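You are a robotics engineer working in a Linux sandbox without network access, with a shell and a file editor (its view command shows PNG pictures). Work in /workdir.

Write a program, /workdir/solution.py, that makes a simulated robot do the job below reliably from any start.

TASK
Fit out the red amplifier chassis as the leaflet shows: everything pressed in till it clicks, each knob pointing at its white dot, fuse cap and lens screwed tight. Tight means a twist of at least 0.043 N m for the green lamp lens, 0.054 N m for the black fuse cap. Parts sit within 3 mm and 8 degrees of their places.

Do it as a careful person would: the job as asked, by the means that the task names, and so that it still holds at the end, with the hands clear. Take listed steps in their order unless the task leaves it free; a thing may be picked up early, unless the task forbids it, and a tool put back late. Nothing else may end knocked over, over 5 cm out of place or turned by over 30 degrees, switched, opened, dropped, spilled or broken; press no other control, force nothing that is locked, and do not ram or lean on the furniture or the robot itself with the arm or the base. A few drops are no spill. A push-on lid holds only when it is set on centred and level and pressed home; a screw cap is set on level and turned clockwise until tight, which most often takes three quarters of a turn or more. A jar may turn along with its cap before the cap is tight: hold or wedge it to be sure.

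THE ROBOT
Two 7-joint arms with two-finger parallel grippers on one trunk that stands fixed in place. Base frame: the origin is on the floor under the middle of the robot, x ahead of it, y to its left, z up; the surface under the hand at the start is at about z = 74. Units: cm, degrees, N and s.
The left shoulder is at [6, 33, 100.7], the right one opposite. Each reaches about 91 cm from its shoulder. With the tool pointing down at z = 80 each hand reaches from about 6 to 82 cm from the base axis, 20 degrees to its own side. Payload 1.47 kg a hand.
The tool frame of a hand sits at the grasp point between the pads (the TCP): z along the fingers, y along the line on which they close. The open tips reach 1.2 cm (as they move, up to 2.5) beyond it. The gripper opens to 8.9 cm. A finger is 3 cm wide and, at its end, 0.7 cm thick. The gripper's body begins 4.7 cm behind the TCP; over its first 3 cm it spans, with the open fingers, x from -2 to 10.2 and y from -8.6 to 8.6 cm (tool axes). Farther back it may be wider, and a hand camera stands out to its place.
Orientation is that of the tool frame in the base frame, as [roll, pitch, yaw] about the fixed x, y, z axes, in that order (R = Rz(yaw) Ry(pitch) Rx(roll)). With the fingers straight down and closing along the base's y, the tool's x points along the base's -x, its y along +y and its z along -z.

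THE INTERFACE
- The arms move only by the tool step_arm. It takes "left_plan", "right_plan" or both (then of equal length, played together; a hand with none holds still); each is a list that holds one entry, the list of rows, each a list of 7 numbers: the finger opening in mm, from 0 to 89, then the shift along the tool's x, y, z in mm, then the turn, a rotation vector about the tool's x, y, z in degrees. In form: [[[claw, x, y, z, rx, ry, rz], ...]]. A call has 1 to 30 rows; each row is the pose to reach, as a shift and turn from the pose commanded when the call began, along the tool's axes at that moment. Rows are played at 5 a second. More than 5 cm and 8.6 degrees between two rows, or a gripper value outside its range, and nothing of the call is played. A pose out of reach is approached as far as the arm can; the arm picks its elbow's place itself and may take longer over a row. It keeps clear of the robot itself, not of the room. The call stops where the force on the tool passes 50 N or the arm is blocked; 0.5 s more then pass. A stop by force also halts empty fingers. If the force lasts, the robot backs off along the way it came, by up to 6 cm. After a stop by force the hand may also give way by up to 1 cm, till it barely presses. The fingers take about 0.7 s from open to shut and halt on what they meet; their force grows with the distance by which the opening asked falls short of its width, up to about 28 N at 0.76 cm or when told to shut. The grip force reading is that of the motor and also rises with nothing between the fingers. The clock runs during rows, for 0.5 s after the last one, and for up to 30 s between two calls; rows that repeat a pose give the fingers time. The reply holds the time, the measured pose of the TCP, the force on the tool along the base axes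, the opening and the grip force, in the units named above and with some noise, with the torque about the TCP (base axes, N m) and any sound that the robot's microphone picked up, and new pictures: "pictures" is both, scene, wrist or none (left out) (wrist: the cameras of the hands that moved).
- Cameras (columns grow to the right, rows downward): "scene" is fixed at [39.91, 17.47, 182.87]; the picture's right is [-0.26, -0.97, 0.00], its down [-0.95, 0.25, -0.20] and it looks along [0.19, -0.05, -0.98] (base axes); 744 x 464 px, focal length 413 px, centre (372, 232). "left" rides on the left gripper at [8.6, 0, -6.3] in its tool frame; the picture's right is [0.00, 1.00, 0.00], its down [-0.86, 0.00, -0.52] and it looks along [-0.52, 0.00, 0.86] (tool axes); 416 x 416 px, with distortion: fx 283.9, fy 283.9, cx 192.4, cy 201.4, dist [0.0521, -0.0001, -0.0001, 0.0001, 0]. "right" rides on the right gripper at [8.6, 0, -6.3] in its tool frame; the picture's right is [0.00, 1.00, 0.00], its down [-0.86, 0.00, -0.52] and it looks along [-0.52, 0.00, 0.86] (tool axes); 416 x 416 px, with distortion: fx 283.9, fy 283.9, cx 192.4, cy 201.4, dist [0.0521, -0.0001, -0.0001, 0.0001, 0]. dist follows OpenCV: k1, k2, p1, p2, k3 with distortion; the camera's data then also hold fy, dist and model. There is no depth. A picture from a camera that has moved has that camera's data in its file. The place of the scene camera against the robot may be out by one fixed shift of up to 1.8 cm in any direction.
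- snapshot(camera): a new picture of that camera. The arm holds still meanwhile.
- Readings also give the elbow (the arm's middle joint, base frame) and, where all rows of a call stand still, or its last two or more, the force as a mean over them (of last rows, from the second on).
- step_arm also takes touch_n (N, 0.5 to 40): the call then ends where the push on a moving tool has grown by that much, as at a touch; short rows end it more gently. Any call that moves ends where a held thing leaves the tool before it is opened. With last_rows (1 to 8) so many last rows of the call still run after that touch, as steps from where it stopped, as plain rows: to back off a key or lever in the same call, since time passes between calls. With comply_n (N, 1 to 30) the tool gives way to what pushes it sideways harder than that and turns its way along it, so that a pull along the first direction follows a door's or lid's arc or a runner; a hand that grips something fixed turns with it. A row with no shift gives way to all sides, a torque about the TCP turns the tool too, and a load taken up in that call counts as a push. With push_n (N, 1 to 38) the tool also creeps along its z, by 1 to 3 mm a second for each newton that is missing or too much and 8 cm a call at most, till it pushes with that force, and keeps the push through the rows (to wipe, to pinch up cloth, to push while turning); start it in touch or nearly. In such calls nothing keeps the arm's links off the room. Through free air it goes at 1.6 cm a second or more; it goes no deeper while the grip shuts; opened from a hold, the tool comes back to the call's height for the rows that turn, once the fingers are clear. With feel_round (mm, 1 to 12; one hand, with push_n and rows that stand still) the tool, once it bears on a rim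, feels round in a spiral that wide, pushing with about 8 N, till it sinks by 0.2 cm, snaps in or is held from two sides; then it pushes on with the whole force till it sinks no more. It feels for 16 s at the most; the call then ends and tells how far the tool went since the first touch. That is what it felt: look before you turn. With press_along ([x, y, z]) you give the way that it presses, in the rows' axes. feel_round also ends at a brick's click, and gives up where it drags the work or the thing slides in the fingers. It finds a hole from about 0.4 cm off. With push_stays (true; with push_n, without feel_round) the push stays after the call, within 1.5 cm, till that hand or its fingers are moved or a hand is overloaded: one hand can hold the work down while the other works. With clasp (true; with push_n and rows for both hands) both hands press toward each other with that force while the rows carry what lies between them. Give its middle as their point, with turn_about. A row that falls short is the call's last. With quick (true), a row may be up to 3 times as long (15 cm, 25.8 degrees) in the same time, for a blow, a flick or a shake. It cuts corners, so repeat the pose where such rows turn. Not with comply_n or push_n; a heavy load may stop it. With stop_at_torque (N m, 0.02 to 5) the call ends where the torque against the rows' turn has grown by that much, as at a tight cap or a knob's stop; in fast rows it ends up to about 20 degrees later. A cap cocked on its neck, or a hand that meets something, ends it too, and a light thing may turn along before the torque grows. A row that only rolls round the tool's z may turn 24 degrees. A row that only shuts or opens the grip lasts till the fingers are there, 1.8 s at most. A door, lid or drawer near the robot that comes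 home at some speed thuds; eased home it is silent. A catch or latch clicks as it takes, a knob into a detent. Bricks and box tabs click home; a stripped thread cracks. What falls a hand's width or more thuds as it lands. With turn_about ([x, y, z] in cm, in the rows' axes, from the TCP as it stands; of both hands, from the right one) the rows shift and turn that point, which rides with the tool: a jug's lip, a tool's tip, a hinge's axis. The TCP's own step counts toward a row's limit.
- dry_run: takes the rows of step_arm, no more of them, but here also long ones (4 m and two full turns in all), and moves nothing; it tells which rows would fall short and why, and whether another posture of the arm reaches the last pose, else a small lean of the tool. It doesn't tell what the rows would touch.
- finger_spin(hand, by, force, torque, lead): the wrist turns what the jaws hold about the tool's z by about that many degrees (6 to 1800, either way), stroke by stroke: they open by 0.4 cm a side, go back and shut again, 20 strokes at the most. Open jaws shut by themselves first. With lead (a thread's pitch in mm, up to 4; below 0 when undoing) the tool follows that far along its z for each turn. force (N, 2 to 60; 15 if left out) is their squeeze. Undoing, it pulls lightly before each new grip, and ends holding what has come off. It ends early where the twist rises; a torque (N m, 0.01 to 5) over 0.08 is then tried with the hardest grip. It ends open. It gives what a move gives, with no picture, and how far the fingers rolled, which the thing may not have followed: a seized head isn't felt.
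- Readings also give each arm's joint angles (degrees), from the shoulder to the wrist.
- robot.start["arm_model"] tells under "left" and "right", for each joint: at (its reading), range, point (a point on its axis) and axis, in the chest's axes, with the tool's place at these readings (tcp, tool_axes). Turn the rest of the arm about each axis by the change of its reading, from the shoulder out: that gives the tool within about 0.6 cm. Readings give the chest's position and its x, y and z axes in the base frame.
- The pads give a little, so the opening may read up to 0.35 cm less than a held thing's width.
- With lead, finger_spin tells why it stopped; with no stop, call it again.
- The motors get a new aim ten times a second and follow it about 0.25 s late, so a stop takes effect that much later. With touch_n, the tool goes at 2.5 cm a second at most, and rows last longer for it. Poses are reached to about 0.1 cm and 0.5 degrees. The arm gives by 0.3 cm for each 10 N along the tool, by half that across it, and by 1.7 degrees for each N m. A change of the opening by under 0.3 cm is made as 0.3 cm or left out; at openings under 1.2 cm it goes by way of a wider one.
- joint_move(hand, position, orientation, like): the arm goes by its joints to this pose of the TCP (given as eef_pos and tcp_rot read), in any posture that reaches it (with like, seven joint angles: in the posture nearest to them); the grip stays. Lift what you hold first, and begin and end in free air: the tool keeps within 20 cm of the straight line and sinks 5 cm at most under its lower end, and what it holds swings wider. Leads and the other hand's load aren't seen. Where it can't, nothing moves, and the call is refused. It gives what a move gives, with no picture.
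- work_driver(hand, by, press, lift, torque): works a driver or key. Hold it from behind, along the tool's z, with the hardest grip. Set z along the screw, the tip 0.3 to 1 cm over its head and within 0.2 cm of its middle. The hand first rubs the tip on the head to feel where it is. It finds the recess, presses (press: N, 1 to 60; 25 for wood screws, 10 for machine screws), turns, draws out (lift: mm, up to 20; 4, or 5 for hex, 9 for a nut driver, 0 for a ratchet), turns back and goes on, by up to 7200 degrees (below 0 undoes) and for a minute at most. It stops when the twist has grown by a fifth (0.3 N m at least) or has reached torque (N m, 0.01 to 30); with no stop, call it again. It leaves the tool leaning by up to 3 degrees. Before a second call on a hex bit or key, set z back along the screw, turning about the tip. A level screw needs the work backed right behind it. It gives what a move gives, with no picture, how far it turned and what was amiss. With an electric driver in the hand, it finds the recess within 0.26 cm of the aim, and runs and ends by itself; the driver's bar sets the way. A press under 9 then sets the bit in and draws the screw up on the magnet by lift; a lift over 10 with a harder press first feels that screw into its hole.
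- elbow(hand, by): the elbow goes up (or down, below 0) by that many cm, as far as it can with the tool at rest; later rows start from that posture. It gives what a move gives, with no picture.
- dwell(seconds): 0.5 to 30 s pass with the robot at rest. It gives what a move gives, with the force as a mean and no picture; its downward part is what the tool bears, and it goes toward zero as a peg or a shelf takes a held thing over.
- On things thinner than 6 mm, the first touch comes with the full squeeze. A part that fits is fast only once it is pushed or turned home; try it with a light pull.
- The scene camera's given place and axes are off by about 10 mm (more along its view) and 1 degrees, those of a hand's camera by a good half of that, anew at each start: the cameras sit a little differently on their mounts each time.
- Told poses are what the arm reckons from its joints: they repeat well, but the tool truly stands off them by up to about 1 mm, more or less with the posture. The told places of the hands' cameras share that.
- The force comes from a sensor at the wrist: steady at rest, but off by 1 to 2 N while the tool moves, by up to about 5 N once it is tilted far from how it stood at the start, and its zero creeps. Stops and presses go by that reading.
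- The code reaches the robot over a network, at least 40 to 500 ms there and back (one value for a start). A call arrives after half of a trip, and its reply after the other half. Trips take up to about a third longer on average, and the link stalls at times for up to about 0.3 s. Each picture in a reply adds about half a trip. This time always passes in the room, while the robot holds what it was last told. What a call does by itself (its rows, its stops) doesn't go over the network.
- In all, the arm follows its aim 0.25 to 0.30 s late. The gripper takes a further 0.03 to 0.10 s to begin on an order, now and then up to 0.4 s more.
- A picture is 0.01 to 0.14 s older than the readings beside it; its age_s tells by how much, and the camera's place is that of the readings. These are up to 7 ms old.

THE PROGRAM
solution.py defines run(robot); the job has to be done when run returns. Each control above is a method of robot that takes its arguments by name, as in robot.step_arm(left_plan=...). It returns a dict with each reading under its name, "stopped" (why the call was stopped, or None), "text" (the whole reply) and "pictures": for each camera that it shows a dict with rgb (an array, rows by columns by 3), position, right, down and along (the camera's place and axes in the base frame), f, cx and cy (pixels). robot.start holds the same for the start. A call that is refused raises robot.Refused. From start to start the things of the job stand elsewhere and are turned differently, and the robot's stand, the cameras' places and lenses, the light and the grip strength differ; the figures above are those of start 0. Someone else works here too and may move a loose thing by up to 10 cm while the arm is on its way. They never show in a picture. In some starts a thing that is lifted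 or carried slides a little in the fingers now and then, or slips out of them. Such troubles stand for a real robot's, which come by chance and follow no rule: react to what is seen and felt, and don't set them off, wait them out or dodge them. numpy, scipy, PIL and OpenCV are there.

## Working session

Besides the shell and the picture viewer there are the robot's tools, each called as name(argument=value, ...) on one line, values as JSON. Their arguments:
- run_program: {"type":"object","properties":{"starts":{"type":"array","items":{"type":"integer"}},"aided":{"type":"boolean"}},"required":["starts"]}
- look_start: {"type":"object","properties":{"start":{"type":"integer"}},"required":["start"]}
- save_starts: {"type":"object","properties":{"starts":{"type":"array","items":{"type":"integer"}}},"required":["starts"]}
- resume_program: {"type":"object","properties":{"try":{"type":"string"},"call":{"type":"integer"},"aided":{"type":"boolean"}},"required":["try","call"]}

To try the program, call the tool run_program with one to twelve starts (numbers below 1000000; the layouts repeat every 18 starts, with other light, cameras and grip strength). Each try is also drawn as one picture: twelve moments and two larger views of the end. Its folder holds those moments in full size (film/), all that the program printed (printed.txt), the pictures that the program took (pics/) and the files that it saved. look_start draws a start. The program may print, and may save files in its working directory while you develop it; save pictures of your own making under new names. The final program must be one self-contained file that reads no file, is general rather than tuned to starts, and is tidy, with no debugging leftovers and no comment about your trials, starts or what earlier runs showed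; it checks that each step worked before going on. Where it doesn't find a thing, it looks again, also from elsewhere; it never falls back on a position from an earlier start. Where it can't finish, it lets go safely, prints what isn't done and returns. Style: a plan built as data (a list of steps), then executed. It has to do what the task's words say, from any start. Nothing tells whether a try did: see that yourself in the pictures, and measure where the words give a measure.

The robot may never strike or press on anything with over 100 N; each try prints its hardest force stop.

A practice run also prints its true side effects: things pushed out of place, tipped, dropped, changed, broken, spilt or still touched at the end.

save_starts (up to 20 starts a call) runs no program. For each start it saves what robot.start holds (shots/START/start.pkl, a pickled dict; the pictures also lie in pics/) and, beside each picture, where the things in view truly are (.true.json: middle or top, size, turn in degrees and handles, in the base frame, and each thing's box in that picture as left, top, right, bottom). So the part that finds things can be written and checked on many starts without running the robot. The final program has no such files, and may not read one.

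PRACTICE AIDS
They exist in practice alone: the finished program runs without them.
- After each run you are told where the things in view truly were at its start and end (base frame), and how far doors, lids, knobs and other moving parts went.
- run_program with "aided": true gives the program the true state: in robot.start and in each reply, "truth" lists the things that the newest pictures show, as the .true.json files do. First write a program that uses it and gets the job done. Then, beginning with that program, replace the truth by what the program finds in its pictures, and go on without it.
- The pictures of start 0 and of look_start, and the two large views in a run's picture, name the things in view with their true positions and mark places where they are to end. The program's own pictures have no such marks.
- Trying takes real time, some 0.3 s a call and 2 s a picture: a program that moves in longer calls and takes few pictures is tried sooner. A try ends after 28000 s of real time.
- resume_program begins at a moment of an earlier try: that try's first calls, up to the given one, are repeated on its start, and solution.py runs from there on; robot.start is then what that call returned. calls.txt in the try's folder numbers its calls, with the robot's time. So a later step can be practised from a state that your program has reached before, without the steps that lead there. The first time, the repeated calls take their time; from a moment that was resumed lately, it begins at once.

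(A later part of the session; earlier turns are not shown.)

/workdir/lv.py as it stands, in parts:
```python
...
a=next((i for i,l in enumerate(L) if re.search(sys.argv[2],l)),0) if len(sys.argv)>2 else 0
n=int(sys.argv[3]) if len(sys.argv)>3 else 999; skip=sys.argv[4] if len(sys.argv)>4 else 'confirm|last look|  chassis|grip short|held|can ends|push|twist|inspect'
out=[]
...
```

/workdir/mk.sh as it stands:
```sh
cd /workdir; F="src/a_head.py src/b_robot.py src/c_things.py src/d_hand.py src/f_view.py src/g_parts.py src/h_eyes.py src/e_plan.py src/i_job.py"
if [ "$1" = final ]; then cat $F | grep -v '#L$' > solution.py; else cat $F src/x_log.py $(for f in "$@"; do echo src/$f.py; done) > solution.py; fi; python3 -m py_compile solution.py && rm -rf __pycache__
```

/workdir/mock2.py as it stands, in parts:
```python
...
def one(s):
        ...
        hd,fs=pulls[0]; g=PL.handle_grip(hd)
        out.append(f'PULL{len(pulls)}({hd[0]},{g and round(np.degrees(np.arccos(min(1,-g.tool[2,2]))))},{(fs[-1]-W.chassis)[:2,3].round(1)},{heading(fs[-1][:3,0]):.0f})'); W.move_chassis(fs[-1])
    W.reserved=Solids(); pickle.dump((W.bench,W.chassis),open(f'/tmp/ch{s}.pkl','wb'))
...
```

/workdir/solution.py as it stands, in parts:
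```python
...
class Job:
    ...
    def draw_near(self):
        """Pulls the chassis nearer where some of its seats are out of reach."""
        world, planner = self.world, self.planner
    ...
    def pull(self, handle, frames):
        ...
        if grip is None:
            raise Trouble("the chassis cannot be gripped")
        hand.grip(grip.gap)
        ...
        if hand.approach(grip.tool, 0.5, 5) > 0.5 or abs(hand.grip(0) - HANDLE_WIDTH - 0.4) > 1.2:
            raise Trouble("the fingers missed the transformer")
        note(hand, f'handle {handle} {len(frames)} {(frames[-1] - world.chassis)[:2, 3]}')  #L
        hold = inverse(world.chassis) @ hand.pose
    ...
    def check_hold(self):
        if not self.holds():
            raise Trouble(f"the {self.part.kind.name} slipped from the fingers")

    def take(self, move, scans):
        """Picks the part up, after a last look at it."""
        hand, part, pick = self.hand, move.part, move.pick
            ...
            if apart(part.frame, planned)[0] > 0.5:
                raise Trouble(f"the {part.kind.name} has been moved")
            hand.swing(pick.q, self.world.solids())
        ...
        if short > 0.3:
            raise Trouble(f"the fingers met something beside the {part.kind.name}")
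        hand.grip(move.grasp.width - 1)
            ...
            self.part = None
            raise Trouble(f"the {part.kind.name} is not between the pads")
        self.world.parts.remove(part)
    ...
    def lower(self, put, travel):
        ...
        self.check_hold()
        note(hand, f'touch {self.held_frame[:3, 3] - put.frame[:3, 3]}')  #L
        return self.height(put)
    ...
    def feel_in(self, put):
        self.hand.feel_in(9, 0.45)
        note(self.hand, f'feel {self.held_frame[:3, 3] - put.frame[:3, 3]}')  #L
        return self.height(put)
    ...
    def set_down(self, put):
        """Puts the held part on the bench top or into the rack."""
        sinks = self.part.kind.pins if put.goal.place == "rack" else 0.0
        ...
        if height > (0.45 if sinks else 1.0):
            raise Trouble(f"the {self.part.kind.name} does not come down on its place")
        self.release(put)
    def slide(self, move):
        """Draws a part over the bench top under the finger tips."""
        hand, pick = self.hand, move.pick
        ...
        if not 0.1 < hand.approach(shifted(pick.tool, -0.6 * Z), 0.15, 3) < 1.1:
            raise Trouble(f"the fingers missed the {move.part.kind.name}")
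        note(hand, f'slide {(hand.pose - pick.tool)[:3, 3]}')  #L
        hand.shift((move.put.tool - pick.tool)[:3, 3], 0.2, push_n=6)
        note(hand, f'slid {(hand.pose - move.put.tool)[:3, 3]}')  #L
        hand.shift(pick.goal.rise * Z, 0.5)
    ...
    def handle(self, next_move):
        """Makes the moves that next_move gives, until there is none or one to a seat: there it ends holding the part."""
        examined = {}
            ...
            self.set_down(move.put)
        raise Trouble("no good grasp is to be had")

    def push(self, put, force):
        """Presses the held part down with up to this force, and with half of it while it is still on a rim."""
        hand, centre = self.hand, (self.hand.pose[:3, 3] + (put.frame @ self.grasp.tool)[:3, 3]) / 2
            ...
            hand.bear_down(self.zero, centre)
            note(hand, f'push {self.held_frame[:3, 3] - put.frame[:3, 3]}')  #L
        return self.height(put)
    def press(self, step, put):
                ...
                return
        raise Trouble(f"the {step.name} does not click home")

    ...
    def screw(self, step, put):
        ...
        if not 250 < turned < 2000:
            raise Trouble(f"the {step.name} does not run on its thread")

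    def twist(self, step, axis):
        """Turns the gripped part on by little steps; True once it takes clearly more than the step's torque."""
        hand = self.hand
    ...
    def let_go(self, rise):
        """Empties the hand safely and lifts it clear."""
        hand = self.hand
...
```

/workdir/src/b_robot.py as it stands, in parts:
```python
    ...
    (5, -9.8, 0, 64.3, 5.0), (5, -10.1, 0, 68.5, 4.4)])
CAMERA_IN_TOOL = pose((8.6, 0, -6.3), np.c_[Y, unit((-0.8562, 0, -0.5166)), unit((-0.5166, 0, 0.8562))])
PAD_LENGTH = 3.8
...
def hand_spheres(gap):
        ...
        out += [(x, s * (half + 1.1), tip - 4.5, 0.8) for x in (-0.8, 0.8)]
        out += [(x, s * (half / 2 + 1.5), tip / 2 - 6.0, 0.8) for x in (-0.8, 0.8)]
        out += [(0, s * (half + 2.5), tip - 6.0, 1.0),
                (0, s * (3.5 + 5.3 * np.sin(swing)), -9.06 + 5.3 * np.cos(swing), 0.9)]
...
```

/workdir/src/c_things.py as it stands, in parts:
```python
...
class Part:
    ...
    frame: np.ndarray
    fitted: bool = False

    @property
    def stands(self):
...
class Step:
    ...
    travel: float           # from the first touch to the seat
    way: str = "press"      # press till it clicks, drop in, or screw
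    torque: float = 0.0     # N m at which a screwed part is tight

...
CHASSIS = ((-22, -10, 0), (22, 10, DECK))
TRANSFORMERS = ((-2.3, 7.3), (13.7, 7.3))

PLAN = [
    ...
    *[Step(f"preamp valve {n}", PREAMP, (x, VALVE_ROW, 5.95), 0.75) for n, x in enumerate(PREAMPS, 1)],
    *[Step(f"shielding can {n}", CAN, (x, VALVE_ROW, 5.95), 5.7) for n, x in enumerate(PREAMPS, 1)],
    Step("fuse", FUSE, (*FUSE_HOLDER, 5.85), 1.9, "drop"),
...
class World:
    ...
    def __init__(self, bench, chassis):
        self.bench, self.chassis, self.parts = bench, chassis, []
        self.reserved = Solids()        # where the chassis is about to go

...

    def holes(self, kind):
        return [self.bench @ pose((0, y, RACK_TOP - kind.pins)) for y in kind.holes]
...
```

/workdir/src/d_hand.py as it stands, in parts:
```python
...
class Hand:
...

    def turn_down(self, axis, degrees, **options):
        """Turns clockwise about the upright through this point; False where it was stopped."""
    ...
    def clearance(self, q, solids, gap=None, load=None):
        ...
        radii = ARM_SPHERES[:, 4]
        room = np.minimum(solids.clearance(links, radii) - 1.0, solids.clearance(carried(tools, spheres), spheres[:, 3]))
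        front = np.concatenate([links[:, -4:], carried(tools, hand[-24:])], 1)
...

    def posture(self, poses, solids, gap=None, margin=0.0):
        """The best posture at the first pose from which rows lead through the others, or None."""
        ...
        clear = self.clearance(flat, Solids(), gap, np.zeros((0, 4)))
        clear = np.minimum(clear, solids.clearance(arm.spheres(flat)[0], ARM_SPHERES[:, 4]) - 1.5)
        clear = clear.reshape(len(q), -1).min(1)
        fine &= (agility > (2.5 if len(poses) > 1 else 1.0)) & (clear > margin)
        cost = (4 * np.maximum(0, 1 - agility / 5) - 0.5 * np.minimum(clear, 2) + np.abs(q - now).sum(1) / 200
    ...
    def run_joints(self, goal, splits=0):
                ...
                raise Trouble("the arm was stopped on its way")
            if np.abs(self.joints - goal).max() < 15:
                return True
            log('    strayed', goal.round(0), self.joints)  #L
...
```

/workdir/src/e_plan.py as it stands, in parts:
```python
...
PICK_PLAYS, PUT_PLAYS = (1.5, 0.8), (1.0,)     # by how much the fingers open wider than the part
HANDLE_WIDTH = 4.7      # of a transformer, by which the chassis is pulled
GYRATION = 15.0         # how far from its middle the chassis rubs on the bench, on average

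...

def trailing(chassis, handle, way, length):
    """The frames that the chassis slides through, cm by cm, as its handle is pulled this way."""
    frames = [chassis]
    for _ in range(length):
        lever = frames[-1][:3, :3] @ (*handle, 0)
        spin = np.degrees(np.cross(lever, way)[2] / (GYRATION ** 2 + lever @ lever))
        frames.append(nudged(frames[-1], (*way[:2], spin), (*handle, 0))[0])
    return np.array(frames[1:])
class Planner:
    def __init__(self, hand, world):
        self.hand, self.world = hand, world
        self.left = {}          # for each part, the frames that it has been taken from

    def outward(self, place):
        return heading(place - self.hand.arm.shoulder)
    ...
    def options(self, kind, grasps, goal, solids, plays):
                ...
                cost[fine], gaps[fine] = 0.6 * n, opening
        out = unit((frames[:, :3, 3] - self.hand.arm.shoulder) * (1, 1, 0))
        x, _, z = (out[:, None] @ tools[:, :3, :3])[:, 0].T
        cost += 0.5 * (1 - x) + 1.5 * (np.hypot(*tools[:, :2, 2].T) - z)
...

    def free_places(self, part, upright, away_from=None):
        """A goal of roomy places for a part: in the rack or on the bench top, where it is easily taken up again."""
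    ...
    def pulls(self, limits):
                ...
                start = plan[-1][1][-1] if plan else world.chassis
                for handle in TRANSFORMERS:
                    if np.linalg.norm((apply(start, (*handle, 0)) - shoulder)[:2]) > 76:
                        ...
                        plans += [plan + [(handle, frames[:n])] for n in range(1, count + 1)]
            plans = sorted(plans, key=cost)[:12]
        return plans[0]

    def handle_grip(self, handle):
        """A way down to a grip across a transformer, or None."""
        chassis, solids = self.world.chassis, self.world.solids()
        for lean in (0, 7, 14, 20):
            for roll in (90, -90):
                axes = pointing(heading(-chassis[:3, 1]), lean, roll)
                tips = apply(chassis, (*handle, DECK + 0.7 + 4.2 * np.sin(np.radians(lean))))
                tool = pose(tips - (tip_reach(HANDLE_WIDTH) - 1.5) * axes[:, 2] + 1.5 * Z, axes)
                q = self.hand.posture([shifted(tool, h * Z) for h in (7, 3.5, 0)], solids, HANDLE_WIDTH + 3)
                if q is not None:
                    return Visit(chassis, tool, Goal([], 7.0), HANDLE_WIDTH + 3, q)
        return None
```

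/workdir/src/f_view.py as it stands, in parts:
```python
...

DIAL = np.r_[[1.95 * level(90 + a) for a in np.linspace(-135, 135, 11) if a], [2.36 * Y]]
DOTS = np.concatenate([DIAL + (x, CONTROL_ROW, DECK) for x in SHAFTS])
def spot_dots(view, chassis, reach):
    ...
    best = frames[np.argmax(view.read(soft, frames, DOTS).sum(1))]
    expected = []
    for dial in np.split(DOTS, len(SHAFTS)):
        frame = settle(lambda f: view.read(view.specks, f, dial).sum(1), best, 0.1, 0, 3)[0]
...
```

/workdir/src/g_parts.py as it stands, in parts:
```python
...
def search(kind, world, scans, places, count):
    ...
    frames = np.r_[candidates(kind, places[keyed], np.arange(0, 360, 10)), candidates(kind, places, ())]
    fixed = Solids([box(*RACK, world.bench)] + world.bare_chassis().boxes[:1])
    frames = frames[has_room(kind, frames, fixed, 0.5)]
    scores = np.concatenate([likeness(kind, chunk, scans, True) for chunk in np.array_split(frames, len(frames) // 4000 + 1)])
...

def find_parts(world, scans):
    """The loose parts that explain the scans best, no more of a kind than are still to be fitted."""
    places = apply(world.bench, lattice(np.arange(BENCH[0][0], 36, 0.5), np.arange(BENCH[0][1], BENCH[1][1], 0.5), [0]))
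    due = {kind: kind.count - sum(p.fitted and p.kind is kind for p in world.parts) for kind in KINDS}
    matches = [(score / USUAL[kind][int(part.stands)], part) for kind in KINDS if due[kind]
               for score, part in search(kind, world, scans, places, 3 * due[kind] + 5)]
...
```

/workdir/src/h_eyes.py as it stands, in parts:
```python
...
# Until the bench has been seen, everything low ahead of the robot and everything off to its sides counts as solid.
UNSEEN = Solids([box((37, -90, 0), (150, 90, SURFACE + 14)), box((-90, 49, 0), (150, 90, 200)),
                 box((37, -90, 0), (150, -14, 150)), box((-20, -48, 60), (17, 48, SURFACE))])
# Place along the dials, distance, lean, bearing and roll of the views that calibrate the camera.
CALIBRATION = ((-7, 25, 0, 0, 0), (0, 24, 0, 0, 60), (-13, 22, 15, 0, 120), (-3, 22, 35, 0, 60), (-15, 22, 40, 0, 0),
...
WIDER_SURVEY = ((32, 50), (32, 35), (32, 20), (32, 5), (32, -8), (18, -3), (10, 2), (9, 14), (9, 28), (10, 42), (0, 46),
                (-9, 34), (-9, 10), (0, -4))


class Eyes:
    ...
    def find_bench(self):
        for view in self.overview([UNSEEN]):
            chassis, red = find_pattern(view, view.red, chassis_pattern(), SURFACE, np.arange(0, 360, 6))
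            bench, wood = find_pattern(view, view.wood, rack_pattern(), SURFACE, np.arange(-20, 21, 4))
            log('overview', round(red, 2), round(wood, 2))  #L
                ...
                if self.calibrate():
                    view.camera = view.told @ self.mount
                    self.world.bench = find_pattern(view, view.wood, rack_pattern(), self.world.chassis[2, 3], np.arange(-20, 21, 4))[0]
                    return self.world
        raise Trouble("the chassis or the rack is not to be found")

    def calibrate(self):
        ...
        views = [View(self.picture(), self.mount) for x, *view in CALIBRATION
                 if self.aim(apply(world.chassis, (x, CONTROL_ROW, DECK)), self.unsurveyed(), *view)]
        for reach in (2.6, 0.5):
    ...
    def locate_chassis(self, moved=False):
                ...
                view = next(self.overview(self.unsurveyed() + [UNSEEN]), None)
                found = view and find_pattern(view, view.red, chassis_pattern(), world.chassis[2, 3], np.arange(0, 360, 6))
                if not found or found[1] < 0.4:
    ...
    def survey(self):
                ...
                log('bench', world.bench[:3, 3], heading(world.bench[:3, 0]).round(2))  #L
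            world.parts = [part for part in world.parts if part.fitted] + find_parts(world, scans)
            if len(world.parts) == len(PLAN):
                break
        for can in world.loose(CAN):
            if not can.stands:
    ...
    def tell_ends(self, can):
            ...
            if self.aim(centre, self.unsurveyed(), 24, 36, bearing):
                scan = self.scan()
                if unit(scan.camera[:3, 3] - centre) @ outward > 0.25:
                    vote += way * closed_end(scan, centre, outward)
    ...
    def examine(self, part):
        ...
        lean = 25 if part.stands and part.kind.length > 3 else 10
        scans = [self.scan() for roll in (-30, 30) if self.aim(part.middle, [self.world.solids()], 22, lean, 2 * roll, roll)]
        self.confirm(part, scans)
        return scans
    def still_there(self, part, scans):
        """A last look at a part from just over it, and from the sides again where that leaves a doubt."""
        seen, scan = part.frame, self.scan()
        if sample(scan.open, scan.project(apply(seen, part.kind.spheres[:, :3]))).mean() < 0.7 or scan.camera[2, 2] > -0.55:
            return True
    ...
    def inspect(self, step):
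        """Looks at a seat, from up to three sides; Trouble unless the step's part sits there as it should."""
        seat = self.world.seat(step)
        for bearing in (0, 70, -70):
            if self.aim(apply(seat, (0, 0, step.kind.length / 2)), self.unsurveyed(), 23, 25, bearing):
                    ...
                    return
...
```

```bash
cd /workdir; cp -r src src_v28; python3 - <<'E'
from ed import sub
# hand and arm model
sub('b_robot','''        out += [(x, s * (half / 2 + 1.5), tip / 2 - 6.0, 0.8) for x in (-0.8, 0.8)]
''','''        out += [(x, s * (1.3 + share * (half - 0.7)), share * (tip + 3) - 8.4, 0.65) for x in (-1.4, 0, 1.4) for share in (0.5, 0.75)]
''')
sub('b_robot','''CAMERA_IN_TOOL =''','''LINK_ROOM = ARM_SPHERES[:, 4] + np.where(np.arange(len(ARM_SPHERES)) < 15, 3.0, 1.0)     # radii with a safe margin
CAMERA_IN_TOOL =''')
sub('d_hand','''solids.clearance(links, radii) - 1.0,''','''solids.clearance(links, LINK_ROOM),''')
sub('d_hand','''solids.clearance(arm.spheres(flat)[0], ARM_SPHERES[:, 4]) - 1.5)''','''solids.clearance(arm.spheres(flat)[0], LINK_ROOM) - 0.5)''')
sub('d_hand','''            if np.abs(self.joints - goal).max() < 15:
''','''            if np.ptp(self.arm.spheres([self.joints, goal])[0], axis=0).max() < 2.5:
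''')
sub('d_hand','''    def posture(self, poses, solids, gap=None, margin=0.0):''','''    def posture(self, poses, solids, gap=None):''')
sub('d_hand','''(clear > margin)''','''(clear > 0)''')
sub('d_hand','''    def turn_down(self''','''    def haul(self, step, zero):
        """Makes this small move in the base frame with a gripped load, bearing it a little and letting it turn."""
        torque = self.read("ft_torque") - self.pose[:3, :3] @ zero[1]
        target = nudged(step @ self.pose, (0, 0, 0.8 * torque[2]))[0]
        self.move(shifted(target, 0.012 * (self.force(zero)[2] + 7) * Z), 0.15)

    def turn_down(self''')
# dots
sub('f_view','''    expected = []
''','''    neighbours = best @ [pose(pitch * X) for pitch in np.array([0, -1, 1]) * (SHAFTS[1] - SHAFTS[0])]
    here, *aside = view.read(soft, neighbours, DOTS).sum(1)
    if max(aside) > 1.1 * here:
        return DOTS[:0], DOTS[:0, :2]
    expected = []
''')
# things
sub('c_things','''    fitted: bool = False

''','''    fitted: bool = False    # in its seat, whether fast or not
    turned: float = 0.0     # how far it has been screwed on

''')
sub('c_things','''    way: str = "press"      # press till it clicks, drop in, or screw
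''','''    way: str = "press"      # press in till it clicks, cover a valve till it clicks, drop in, or screw
''')
sub('c_things','''VALVE_ROW, 5.95), 5.7) for''','''VALVE_ROW, 5.95), 5.7, "cover") for''')
sub('c_things','''TRANSFORMERS = ((-2.3, 7.3), (13.7, 7.3))
''','''# Where the chassis can be gripped, at its transformers: place, heading of the line between the pads, width.
HANDLES = (((-2.3, 7.3), 90, 4.7), ((13.7, 7.3), 90, 4.7), ((-2.3, 7.3), 0, 7.0))
''')
sub('c_things','''        self.reserved = Solids() ''','''        self.placed = {}                # the part in each step's seat
        self.reserved = Solids() ''')
# planner
sub('e_plan','''HANDLE_WIDTH = 4.7      # of a transformer, by which the chassis is pulled
''','')
s=open('src/e_plan.py').read()
a=s.index('                for handle in TRANSFORMERS:'); b=s.index('            plans = sorted(plans, key=cost)')
s=s[:a]+'''                for handle in HANDLES:
                    place, across, _ = handle
                    if np.linalg.norm((apply(start, (*place, 0)) - shoulder)[:2]) > 76:
                        continue
                    for side, slant in lattice((0, 180), (-24, -12, 0, 12, 24)):
                        frames = trailing(start, place, start[:3, :3] @ level(across + side + slant), 9)
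                        count = np.cumprod(fixed.clearance(carried(frames, outline), np.zeros(len(outline))) > 0.6).sum()
                        plans += [plan + [(handle, frames[:n])] for n in range(1, count + 1)]
'''+s[b:]
a=s.index('    def handle_grip(')
s=s[:a]+'''    def handle_grip(self, handle):
        """A way down to a grip across a transformer, or None."""
        (place, across, width), chassis, solids = handle, self.world.chassis, self.world.solids()
        gap = min(width + 3, 8.9)
        spheres = hand_spheres(gap)
        outward = 90 * round((self.outward(apply(chassis, (*place, 0))) - heading(chassis[:3, 0])) / 90)
        for lean, roll in lattice((0, 7, 14, 20), (90, -90)):
            axes = chassis[:3, :3] @ pointing(outward, lean, roll + across - outward)
            lowest = (carried(pose(R=axes)[None], spheres)[0, :, 2] - spheres[:, 3]).min() - tip_reach(width) + tip_reach(gap)
            tool = pose(apply(chassis, (*place, DECK + 0.7 - lowest)), axes)
            q = self.hand.posture([shifted(tool, h * Z) for h in (7, 3.5, 0)], solids, gap)
            if q is not None and solids.clearance(carried(tool[None], spheres), spheres[:, 3])[0] > -0.3:
                return Visit(chassis, tool, Goal([], 7.0), gap, q)
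        return None
'''
open('src/e_plan.py','w').write(s)
sub('e_plan','''def trailing(chassis, handle, way, length):
    """The frames that the chassis slides through, cm by cm, as its handle is pulled this way."""''','''def trailing(chassis, place, way, length):
    """The frames that the chassis slides through, cm by cm, as this place on it is pulled this way."""''')
sub('e_plan','''@ (*handle, 0)
''','''@ (*place, 0)
''')
sub('e_plan','''spin), (*handle, 0))''','''spin), (*place, 0))''')
sub('e_plan','''        self.left = {}          # for each part, the frames that it has been taken from
''','''        self.left = {}          # for each part, the frames that it has been taken from
        self.failed = []        # poses of the tool in which a part did not go home
''')
sub('e_plan','''        out = unit((frames[:, :3, 3] - self.hand.arm.shoulder) * (1, 1, 0))
''','''        for tool in self.failed:
            difference = np.abs(tools - tool)[:, :3]
            cost[(difference[..., :3].max((1, 2)) < 0.2) & (difference[..., 3].max(1) < 2.5)] += 20
        out = unit((frames[:, :3, 3] - self.hand.arm.shoulder) * (1, 1, 0))
''')
sub('e_plan','''    def free_places(self''','''    def grip_again(self, step):
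        """A grasp of the part that stands in the step's seat, and the way down to it."""
        solids, grasps = self.world.solids([self.world.placed[step]]), self.grasps(step.kind, True)
        for goal in self.seats(step):
            goal.rise = 6.0
            found = {g: o for g, o in zip(grasps, self.options(step.kind, grasps, goal, solids, PUT_PLAYS)) if o}
            for grasp in sorted(found, key=lambda g: g.cost + found[g][0][0]):
                visit = self.visit(grasp, found[grasp], goal, solids)
                if visit:
                    return grasp, visit
        raise Trouble(f"the hand has no way to the {step.name}")

    def free_places(self''')
# finding
sub('g_parts','''    fixed = Solids([box(*RACK, world.bench)] + world.bare_chassis().boxes[:1])
''','''    fixed = sum((part.solids() for part in world.parts), Solids([box(*RACK, world.bench)]) + world.bare_chassis())
''')
sub('g_parts','''def find_parts(world, scans):
    """The loose parts that explain the scans best, no more of a kind than are still to be fitted."""
    places = apply(world.bench, lattice(np.arange(BENCH[0][0], 36, 0.5), np.arange(BENCH[0][1], BENCH[1][1], 0.5), [0]))
    due = {kind: kind.count - sum(p.fitted and p.kind is kind for p in world.parts) for kind in KINDS}
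''','''BENCH_TOP = lattice(np.arange(BENCH[0][0], 36, 0.5), np.arange(BENCH[0][1], BENCH[1][1], 0.5), [0])
DECK_TOP = lattice(np.arange(-22, 22, 0.5), np.arange(-10, 10, 0.5), [DECK])


def find_parts(world, scans, places):
    """The loose parts over these places that explain the scans best, no more of a kind than the world lacks."""
    due = {kind: kind.count - sum(p.kind is kind for p in world.parts) for kind in KINDS}
''')
sub('h_eyes','''            world.parts = [part for part in world.parts if part.fitted] + find_parts(world, scans)
            if len(world.parts) == len(PLAN):
                break
''','''            world.parts = list(world.placed.values())
            world.parts += find_parts(world, scans, apply(world.bench, BENCH_TOP))
            if len(world.parts) == len(PLAN):
                break
        else:
            scans = [self.scan(on_chassis=True) for x, y in DECK_SURVEY
                     if self.aim(apply(world.chassis, (x, y, DECK)), self.unsurveyed(), 26)]
            world.parts += find_parts(world, scans, apply(world.chassis, DECK_TOP))
''')
sub('h_eyes','''                (-9, 34), (-9, 10), (0, -4))
''','''                (-9, 34), (-9, 10), (0, -4))
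DECK_SURVEY = ((-17, 4), (-6, 4), (6, 4), (17, 4), (17, -5), (6, -5), (-6, -5), (-17, -5))
''')
sub('h_eyes','''        scans = [self.scan() for roll in (-30, 30) if self.aim(part.middle, [self.world.solids()], 22, lean, 2 * roll, roll)]
''','''        scans = [self.scan(self.world.on_deck(part)) for roll in (-30, 30)
                 if self.aim(part.middle, [self.world.solids()], 22, lean, 2 * roll, roll)]
''')
sub('h_eyes','''part.frame, self.scan()
''','''part.frame, self.scan(self.world.on_deck(part))
''')
sub('h_eyes','''                scan = self.scan()
''','''                scan = self.scan(self.world.on_deck(can))
''')
sub('c_things','''    def holes(self''','''    def on_deck(self, part):
        return part.frame[2, 3] > self.chassis[2, 3] + DECK - 0.5

    def holes(self''')
sub('h_eyes','''        """Looks at a seat, from up to three sides; Trouble unless the step's part sits there as it should."""''','''        """Looks at a seat, from up to four sides; True where the step's part sits there as it should."""''')
sub('h_eyes','''(0, 70, -70):''','''(0, 70, -70, 180):''')
sub('h_eyes','''apart(frame, seat)[1] < 5:
                    return
        raise Trouble(f"the {step.name} does not sit in its place")''','''apart(frame, seat)[1] < 6:
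                    return True
        return False''')
sub('h_eyes','''                    view.camera = view.told @ self.mount
                    self.world.bench = find_pattern(view, view.wood, rack_pattern(), self.world.chassis[2, 3], np.arange(-20, 21, 4))[0]
                    return self.world
''','''                    if self.aim(apply(bench, (0, 21, 0)), [UNSEEN], 50, 10):
                        view = View(self.picture(), self.mount)
                    view.camera = view.told @ self.mount
                    self.world.bench = find_rack(view, self.world.chassis[2, 3])[0]
                    return self.world
''')
sub('h_eyes','''find_pattern(view, view.red, chassis_pattern(), SURFACE, np.arange(0, 360, 6))
            bench, wood = find_pattern(view, view.wood, rack_pattern(), SURFACE, np.arange(-20, 21, 4))''','''find_chassis(view, SURFACE)
            bench, wood = find_rack(view, SURFACE)''')
sub('h_eyes','''find_pattern(view, view.red, chassis_pattern(), world.chassis[2, 3], np.arange(0, 360, 6))''','''find_chassis(view, world.chassis[2, 3])''')
sub('h_eyes','''(x, CONTROL_ROW, DECK)), self.unsurveyed(), *view)]''','''(x, CONTROL_ROW, DECK)), self.unsurveyed() + [WALLS], *view)]''')
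sub('h_eyes','''UNSEEN = Solids([box((37, -90, 0), (150, 90, SURFACE + 14)), box((-90, 49, 0), (150, 90, 200)),
                 box((37, -90, 0), (150, -14, 150)), box((-20, -48, 60), (17, 48, SURFACE))])
''','''WALLS = Solids([box((-90, 49, 0), (150, 90, 200))])
UNSEEN = WALLS + Solids([box((37, -90, 0), (150, 90, SURFACE + 14)), box((37, -90, 0), (150, -14, 150)),
                         box((-20, -48, 60), (17, 48, SURFACE))])
''')
sub('f_view','''DIAL = np''','''def find_chassis(view, height):
    return find_pattern(view, view.red, chassis_pattern(), height, np.arange(0, 360, 6))


def find_rack(view, height):
    return find_pattern(view, view.wood, rack_pattern(), height, np.arange(-20, 21, 4))


DIAL = np''')
E
cat > src/i_job.py <<'E'


# ---------------------------------------------------------------- the job

class Job:
    def __init__(self, robot):
        readings = dict(robot.start)
        self.hand, self.spare = (Hand(robot, side, readings) for side in HANDS)
        self.hand.other, self.spare.other = self.spare, self.hand
        self.eyes = Eyes(self.hand)
        self.mishaps = (Trouble, robot.Refused)
        self.world = self.planner = None
        self.done = set()
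        self.part = self.grasp = None       # what the hand holds, and how
        self.zero = None                    # the wrench on the tool just before it came down

    def draw_near(self):
        """Pulls the chassis nearer where some of its seats are out of reach."""
        world, planner = self.world, self.planner
        for _ in range(7):
            limits = planner.reach_limits()
            pulls = [] if limits is None else planner.pulls(limits)
            if not pulls:
                break
            world.reserved = Solids([box(*CHASSIS, frame) for _, frames in pulls for frame in frames])
            self.handle(planner.clearing_move)
            self.pull(*pulls[0])
        world.reserved = Solids()

    def pull(self, handle, frames):
        """Slides the chassis through these frames, as far as it follows the hand."""
        hand, world = self.hand, self.world
        grip = self.planner.handle_grip(handle)
        if grip is None:
            raise Trouble("the chassis cannot be gripped")
        hand.grip(grip.gap)
        hand.swing(grip.q, world.solids())
        zero = hand.wrench(1)
        if hand.approach(grip.tool, 0.5, 5) > 0.5 or abs(hand.grip(0) - handle[2] - 0.3) > 1.0:
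            raise Trouble("the fingers missed the transformer")
        note(hand, f'handle {handle} {len(frames)} {(frames[-1] - world.chassis)[:2, 3]}')  #L
        hold, width = inverse(world.chassis) @ hand.pose, hand.gap
        way = [between(a, b, share) for a, b in zip([world.chassis, *frames], frames) for share in (0.5, 1)]
        steps = [b @ inverse(a) for a, b in zip([world.chassis, *way], way)]
        for step in steps[:1] + steps:
            hand.haul(step, zero)
            note(hand, f'pulled')  #L
            if np.linalg.norm(hand.force(zero)) > 43 or abs(hand.gap - width) > 0.6:
                break
        hand.ease(zero)
        moved = hand.pose @ inverse(hold)
        world.move_chassis(pose((*moved[:2, 3], world.chassis[2, 3]), turn(Z, heading(moved[:3, 0]))))
        hand.grip(grip.gap)
        hand.shift(grip.goal.rise * Z, 1.0)
        self.eyes.locate_chassis(moved=True)
        log('  now', world.chassis[:2, 3], heading(world.chassis[:3, 0]).round(1), 'wanted', frames[-1][:2, 3], heading(frames[-1][:3, 0]).round(1))  #L

    @property
    def held_frame(self):
        return self.hand.pose @ inverse(self.grasp.tool)

    def height(self, put):
        """How high the held part stands over its place."""
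        return self.held_frame[2, 3] - put.frame[2, 3]

    def holds(self):
        return abs(self.hand.gap - self.grasp.width) < 0.35 and self.hand.read("grasp_force") > 8

    def check_hold(self):
        if not self.holds():
            raise Trouble(f"the {self.part.kind.name} slipped from the fingers")

    def close_on(self, part, grasp, tool, rise):
        """Comes down round a part and grips it."""
        hand = self.hand
        hand.move(shifted(tool, rise * Z))
        if hand.approach(shifted(tool, 1.5 * Z), 0.5, 5) > 0.3 or hand.approach(tool, 0.25, 5) > 0.3:
            raise Trouble(f"the fingers met something beside the {part.kind.name}")
        hand.grip(grasp.width - 1)
        note(hand, f'grip short')  #L
        sag = inverse(tool) @ hand.pose
        self.grasp = Grasp(grasp.tool @ pose(sag[:3, 3] * (1, 0, 1)), grasp.width)
        if not self.holds():
            raise Trouble(f"the {part.kind.name} is not between the pads")
        self.part = part
        self.world.parts.remove(part)
        hand.load = np.c_[apply(inverse(self.grasp.tool), part.kind.spheres[:, :3]), part.kind.spheres[:, 3]]

    def take(self, move, scans):
        """Picks the part up, after a last look at it."""
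        hand, part, pick = self.hand, move.part, move.pick
        hand.grip(pick.gap)
        hand.swing(pick.q, self.world.solids())
        planned = part.frame
        if not self.eyes.still_there(part, scans):
            self.eyes.examine(part)
            if apart(part.frame, planned)[0] > 0.5:
                raise Trouble(f"the {part.kind.name} has been moved")
            hand.swing(pick.q, self.world.solids())
        tool = part.frame @ inverse(planned) @ pick.tool
        self.close_on(part, move.grasp, tool, pick.goal.rise)
        hand.shift(2 * Z, 0.6)
        hand.move(shifted(tool, pick.goal.rise * Z), 1.2)
        self.check_hold()

    def take_again(self, step):
        """Grips the part that stands in the step's seat but is not fast yet."""
        grasp, put = self.planner.grip_again(step)
        log('== again', step.name, round(np.degrees(np.arccos(min(1, -grasp.tool[2, 2])))), put.goal.sweep or '')  #L
        self.hand.grip(put.gap)
        self.hand.swing(put.q, self.world.solids())
        self.zero, self.hand.clicked = self.hand.wrench(1), False
        self.close_on(self.world.placed[step], grasp, put.tool, put.goal.rise)
        del self.world.placed[step]
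        return put

    def lower(self, put, travel):
        """Brings the held part down on its place until it bears; tells how high over that it then is."""
        hand, tool = self.hand, put.frame @ self.grasp.tool
        hand.clicked = False
        hand.swing(put.q, self.world.solids())
        hand.move(shifted(tool, put.goal.rise * Z))
        self.zero = hand.wrench(1)
        self.eyes.picture(); log('  held', held(self))  #L
        self.check_hold()
        if hand.approach(shifted(tool, (travel + 0.6) * Z), 0.3, 4) < 0.2:
            hand.approach(shifted(tool, -0.5 * Z), 0.15, 3)
        self.check_hold()
        note(hand, f'touch {self.held_frame[:3, 3] - put.frame[:3, 3]}')  #L
        return self.height(put)

    def feel_in(self, put):
        self.hand.feel_in(9, 0.45)
        note(self.hand, f'feel {self.held_frame[:3, 3] - put.frame[:3, 3]}')  #L
        return self.height(put)

    def push(self, put, force):
        """Presses the held part down with up to this force, and with half of it while it is still on a rim."""
        hand, centre = self.hand, (self.hand.pose[:3, 3] + (put.frame @ self.grasp.tool)[:3, 3]) / 2
        for _ in range(22):
            height = self.height(put)
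            if hand.clicked or not -0.7 < height < 2 or hand.force(self.zero)[2] > force * (0.5 if height > 0.6 else 1):
                break
            hand.bear_down(self.zero, centre)
            note(hand, f'push {self.held_frame[:3, 3] - put.frame[:3, 3]}')  #L
        return self.height(put)

    def release(self, put, step=None):
        """Lets the held part go, in the step's seat if there is one, and lifts the hand off it."""
        hand, part = self.hand, self.part
        hand.ease(self.zero)
        hand.grip(put.gap)
        part.frame, part.fitted = put.frame, step is not None
        self.world.parts.append(part)
        if step:
            self.world.placed[step] = part
        self.part, hand.load = None, np.zeros((0, 4))
        hand.shift(2 * Z, 0.7)
        hand.shift((put.goal.rise - 2) * Z, 1.5)

    def set_down(self, put):
        """Puts the held part on the bench top or into the rack."""
        sinks = self.part.kind.pins if put.goal.place == "rack" else 0.0
        height = self.lower(put, sinks)
        for _ in range(2):
            if sinks and height > 0.45:
                self.feel_in(put)
                height = self.push(put, 14)
        if height > (0.45 if sinks else 1.0 if put.frame[2, 2] > 0.8 else 2.2):
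            self.planner.failed.append(put.tool)
            raise Trouble(f"the {self.part.kind.name} does not come down on its place")
        self.release(put)

    def slide(self, move):
        """Draws a part over the bench top under the finger tips."""
        hand, pick = self.hand, move.pick
        hand.grip(pick.gap)
        hand.swing(pick.q, self.world.solids())
        hand.move(shifted(pick.tool, pick.goal.rise * Z))
        if not 0.1 < hand.approach(shifted(pick.tool, -0.6 * Z), 0.15, 3) < 1.1:
            raise Trouble(f"the fingers missed the {move.part.kind.name}")
        note(hand, f'slide {(hand.pose - pick.tool)[:3, 3]}')  #L
        hand.shift((move.put.tool - pick.tool)[:3, 3], 0.2, push_n=6)
        note(hand, f'slid {(hand.pose - move.put.tool)[:3, 3]}')  #L
        hand.shift(pick.goal.rise * Z, 0.5)
        move.part.frame = move.put.frame

    def handle(self, next_move):
        """Makes the moves that next_move gives, until there is none or one to a seat: there it ends holding the part."""
        examined = {}
        for _ in range(24):
            move = next_move()
            if move is None:
                return None
            if move.part not in examined:
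                examined[move.part] = self.eyes.examine(move.part)
                continue
            log('==', move.part.kind.name, move.part.middle, 's' if move.part.stands else 'l', gtag(move), '->', move.put.goal.place, move.put.frame[:3, 3], move.put.goal.sweep or '')  #L
            scans = examined.pop(move.part)
            self.planner.left.setdefault(move.part, []).append(move.part.frame)
            if move.put.goal.place == "slide":
                self.slide(move)
                continue
            self.take(move, scans)
            if move.put.goal.place == "seat":
                return move.put
            self.set_down(move.put)
        raise Trouble("no good grasp is to be had")

    def enter(self, step, put):
        """Brings the held part into the mouth of its seat."""
        height = self.lower(put, step.travel)
        if step.way in ("drop", "screw") and height > MOUTH[step.way] - 0.08:
            height = self.feel_in(put)
        if height > MOUTH[step.way]:
            raise Trouble(f"the {step.name} does not go into its place")

    def press(self, step, put):
        for attempt in range(4):
            if attempt:
                self.hand.ease(self.zero)
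                self.feel_in(put)
            self.push(put, 34)
            if self.hand.clicked:
                return
        raise Trouble(f"the {step.name} does not click home")

    def cover(self, step, put):
        self.push(put, 34)
        if not self.hand.clicked:
            raise Trouble(f"the {step.name} does not click home")

    def drop(self, step, put):
        """Nothing is left to do: the part falls home when the fingers open."""

    def screw(self, step, put):
        hand, part, axis = self.hand, self.part, put.frame[:3, 3]
        home, resisted = put.frame @ self.grasp.tool, False
        while part.turned < 2000:
            start = hand.pose
            if resisted and self.twist(step, axis, put.goal.sweep):
                break
            resisted = not resisted and not hand.turn_down(axis, put.goal.sweep, stop_at_torque=0.08)
            part.turned += max(apart(start, hand.pose)[1], 5)
            if resisted: note(hand, f'stop {part.turned:.0f}')  #L
            hand.grip(put.gap)
            hand.move(home)
            hand.move(home)
            self.zero = hand.wrench() if resisted else self.zero
            hand.grip(step.kind.width - 1)
            self.check_hold()
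        log('  turned', round(part.turned))  #L
        if not 250 < part.turned < 2000:
            raise Trouble(f"the {step.name} does not run on its thread")

    def twist(self, step, axis, sweep):
        """Turns the gripped part on by little steps; True once it takes clearly more than the step's torque."""
        hand = self.hand
        for _ in range(sweep // 2):
            hand.turn_down(axis, 2)
            force, torque = (hand.wrench() - self.zero) @ hand.pose[:3, :3].T
            twist = torque[2] + np.cross(hand.pose[:3, 3] - axis, force)[2] / 100
            log('    twist', round(twist, 3))  #L
            if twist > step.torque + 0.07:
                return True
        return False

    def fit(self, step):
        world, planner = self.world, self.planner
        self.eyes.locate_chassis()
        if not world.placed or not planner.seatable(step, world.chassis):
            self.draw_near()
        again = step in world.placed
        put = self.take_again(step) if again else self.handle(lambda: planner.next_move(step))
        entered = again
        try:
            if not again:
                self.enter(step, put)
                entered = True
            getattr(self, step.way)(step, put)
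        except Trouble:
            if self.holds():
                planner.failed.append(put.tool)
            if entered and step.way != "press":
                self.release(put, step)
            raise
        self.release(put, step)
        self.done.add(step)
        if not self.verify([step]):
            raise Trouble(f"the {step.name} does not sit in its place")
        log('  RESULT', step.name, result(self, world.placed[step]))  #L

    def verify(self, steps):
        """Looks at the parts of these steps where none covers them; a step whose part is not in its seat is due again."""
        placed = self.world.placed
        covered = {earlier for earlier in steps for later in placed
                   if later.seat[:2] == earlier.seat[:2] and PLAN.index(later) > PLAN.index(earlier)}
        lost = [step for step in steps if step in placed and step not in covered and not self.eyes.inspect(step)]
        for step in lost:
            log('  LOST', step.name)  #L
            self.world.parts.remove(placed.pop(step))
            self.done.discard(step)
        return not lost

    def let_go(self):
        """Empties the hand safely and lifts it clear."""
        hand = self.hand
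        if self.part and not self.holds():
            self.part, hand.load = None, np.zeros((0, 4))
        if not self.part:
            hand.grip(hand.gap + 0.8)
        hand.shift(8 * Z, 1.0)
        if self.part and self.holds():
            kind, solids = self.part.kind, self.world.solids()
            goals = (self.planner.free_places(self.part, upright) for upright in (False, True) if upright or kind.rest)
            put = next(filter(None, (self.planner.put(kind, self.grasp, goal, solids) for goal in goals)), None)
            if put is None:
                raise Trouble(f"no place to put the {kind.name} down")
            self.set_down(put)
        self.part, hand.load = None, np.zeros((0, 4))
        hand.climb(self.eyes.unsurveyed())
        hand.grip(8.9)

    def work(self):
        """Does the steps of the plan in their order; after a mishap it tidies up, looks at everything and goes on."""
        self.hand.grip(8.9)
        self.spare.go([pose((22, -30, 108), pointing(20))], UNSEEN)
        self.world = self.eyes.find_bench()
        self.planner = Planner(self.hand, self.world)
        mishaps, in_a_row = 0, 0
        while True:
            try:
                if in_a_row:
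                    self.let_go()
                    self.eyes.locate_chassis()
                    self.verify(PLAN)
                if in_a_row or not self.world.parts:
                    self.eyes.survey()
                step = next((step for step in PLAN if step not in self.done), None)
                if step:
                    self.fit(step)
                elif self.verify(PLAN):
                    return
                else:
                    raise Trouble("a part has come out again")
                in_a_row = 0
            except self.mishaps as mishap:
                log('TROUBLE', mishap); note(self.hand, 'then'); self.eyes.picture(); log('     ', f'#{len(PICS) - 1}')  #L
                mishaps, in_a_row = mishaps + 1, in_a_row + 1
                if mishaps > 15 or in_a_row > 4:
                    raise


def run(robot):
    job = Job(robot)
    try:
        job.work()
    except job.mishaps as mishap:
        print(f"Stopped: {mishap}. Not done: {', '.join(step.name for step in PLAN if step not in job.done)}.")
        if job.planner:
            with suppress(*job.mishaps):
                job.let_go()
    finally:  #L
        dump()  #L
E
python3 - <<'E'
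import sys; sys.path.insert(0,'/workdir')
from ed import sub
sub('i_job','''class Job:
''','''# How high over its seat a part may bear and still count as entered, for each way of fitting.
MOUTH = {"press": 2.0, "cover": 3.5, "drop": 0.85, "screw": 0.6}


class Job:
''')
sub('i_job','''            except self.mishaps as mishap:
                log(''','''            except self.mishaps:
                import sys; mishap = sys.exc_info()[1]  #L
                log(''')
E
cd /workdir; sed -i 's/({hd\[0\]},/({hd[0][0]}\/{hd[1]},/' mock2.py; sh mk.sh; time OMP_NUM_THREADS=1 python3 mock2.py | cut -c1-400
```

```text
L0:  capa40 rec45 out12 out58 pre52t8 pre[45wt-16>bel]45 pre[Et8>bel]45 can52 can[90t-8>bes]8 can[90>bes]8 fuse0 lens18/60 cap40/60 knob0 knob0 knob0 knob0 knob0 (15s)
L1:  capa[120>bel]52t-8 rec45 out0 out0 pre38t-8 pre[90w>bel]38t-8 pre[Et-8>bel]45t-8 can38 can45t-8 can[90w>bel]45t8 fuse8 lens18/30 cap22/40 knob18 knob15 knob12 knob12 knob15 (16s)
L2: [out72wt-8>be] [pre90w>be] [pre45>ra] PULL3(-2.3/0,14,[-4.4  5.8],86) PULL2(13.7/90,0,[-3.1  3. ],92) PULL1(-2.3/0,0,[-0.5  2.3],87) PULL1(-2.3/0,0,[-0.9 -2.4],91)  capa[can90t-16>bes][can90>bes][pre45>ras][120>bel]72t-8 rec0 out0 out45 pre12 pre8 pre45 can12 can8 can8 fuse18 lens18/20 cap22/20 knob30 knob22 knob18 knob15 knob15 (40s)
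L3:  capa50 rec8 out8 out[90>bel]45 pre64 pre45 pre[90w>bel]45 can45 can45 can[64wt-16>bel]45 fuse0 lens15/60 cap8/60 knob8 knob8 knob0 knob0 knob0 (13s)
L4:  capa72t-8 rec[72wt25>bel]45 out18 out12 pre45 pre[64wt16>bel]45 pre[can90>bes][can0>bes][135wt-25>bel]45 can8 can45 can45 fuse12 lens15/60 cap15/60 knob0 knob0 knob0 knob0 knob8 (20s)
L5:  capa18 rec[90t8>bel]45 out8 out64 pre64 pre52t8 pre[105>bel]45 can0 can[120>bel]52 can[120t-8>bel]52 fuse0 lens50/60 cap8/60 knob0 knob0 knob0 knob15 knob0 (17s)
L6:  capa[90w>bel]45 rec30 out22 out15 pre8 pre64 pre[90>bel]45 can52 can45t8 can[90>bes]12 fuse15 lens15/60 cap18/60 knob0 knob0 knob0 knob0 knob0 (12s)
L7: [cap0>be] [capa45>ra] PULL1(-2.3/90,0,[-5.6  1.2],80)  capa0 rec8 out45 out72 pre38 pre[E>bel]45 pre[E>bel]45 can38 can[90w>bel]38 can[105t-8>bes]8 fuse18 lens18/30 cap22/40 knob26 knob22 knob18 knob15 knob15 (19s)
L8:  capa45t-16 rec30 out18 out12 pre64 pre[90>bel]45 pre[90wt16>bel]45 can8 can72 can52 fuse12 lens15/60 cap15/60 knob0 knob0 knob0 knob0 knob0 (14s)
L9:  capa26 rec[105>bel]52 out40 out26 pre64t8 pre[90wt16>bel]45 pre[90>bel]45 can12 can45t-8 can[Et-25>bel]45 fuse30 lens26/60 cap40/60 knob0 knob0 knob0 knob8 knob15 (13s)
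L10:  capa52t25 rec40 out26 out[105t8>bel]58t8 pre45 pre64 pre[105>bel]45 can45 can64t-8 can[90>bes]18 fuse15 lens15/60 cap18/60 knob0 knob0 knob0 knob8 knob8 (12s)
L11:  capa40 rec18 out12 out8 pre8 pre8 pre45t8 can45 can45t-16 can[90w>bel]45 fuse8 lens15/60 cap8/60 knob0 knob0 knob0 knob0 knob0 (10s)
L12:  capa64 rec72 out15 out12 pre15 pre45t-8 pre[90>bel]45 can52 can45 can[90wt-8>bel]45 fuse8 lens15/60 cap8/60 knob0 knob0 knob8 knob0 knob0 (11s)
L13:  capa45 rec45 out8 out[105>bel]45 pre52 pre45 pre[52wt-25>bel]45 can52t-8 can72 can[Et-33>bel]45 fuse0 lens15/60 cap8/60 knob0 knob0 knob0 knob0 knob0 (15s)
L14:  capa[90t-16>bel]45 rec12 out8 out0 pre64 pre64 pre[105t-8>bel]45 can72t-33 can[90t-8>bes]0 can[90w>bel]45 fuse0 lens15/60 cap8/60 knob0 knob0 knob0 knob0 knob0 (16s)
L15:  capa[72t16>bel]45 rec12 out8 out8 pre72 pre[45wt-25>bel]45 pre[45wt16>bel]45 can8 can[105>bes]8 can[90w>bel]45 fuse0 lens15/60 cap40/60 knob0 knob0 knob0 knob0 knob0 (18s)
L16: [rec52>ra] [can72>be] [out58t16>ra] PULL1(-2.3/90,7,[-6.7  0.6],87)  capa64t-8 rec8 out0 out0 pre8 pre45 pre[E>bel]45 can12 can[72t16>bes]8 can72t8 fuse18 lens18/30 cap22/40 knob26 knob22 knob18 knob18 knob15 (16s)
L17:  capa22 rec45 out15 out12 pre8 pre45 pre[105t8>bel]45 can45 can[105t-16>bes]8 can[90>bes]8 fuse8 lens15/60 cap8/60 knob0 knob0 knob0 knob0 knob0 (10s)
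L102: [preE>sl] [pre90>be] PULL3(-2.3/0,14,[-4.4  5.8],86) PULL2(13.7/90,0,[-3.1  3. ],92) PULL1(-2.3/90,0,[-1.9  0.2],90)  capa[can90>bes][pre45>ras][120>bel]72t-8 rec8 out0 out45 pre8 pre8 pre45 can12 can8 can[105>bes]8 fuse18 lens15/20 cap22/20 knob26 knob22 knob18 knob15 knob15 (33s)
real	2m54.076s
user	5m18.393s
sys	0m0.660s
```

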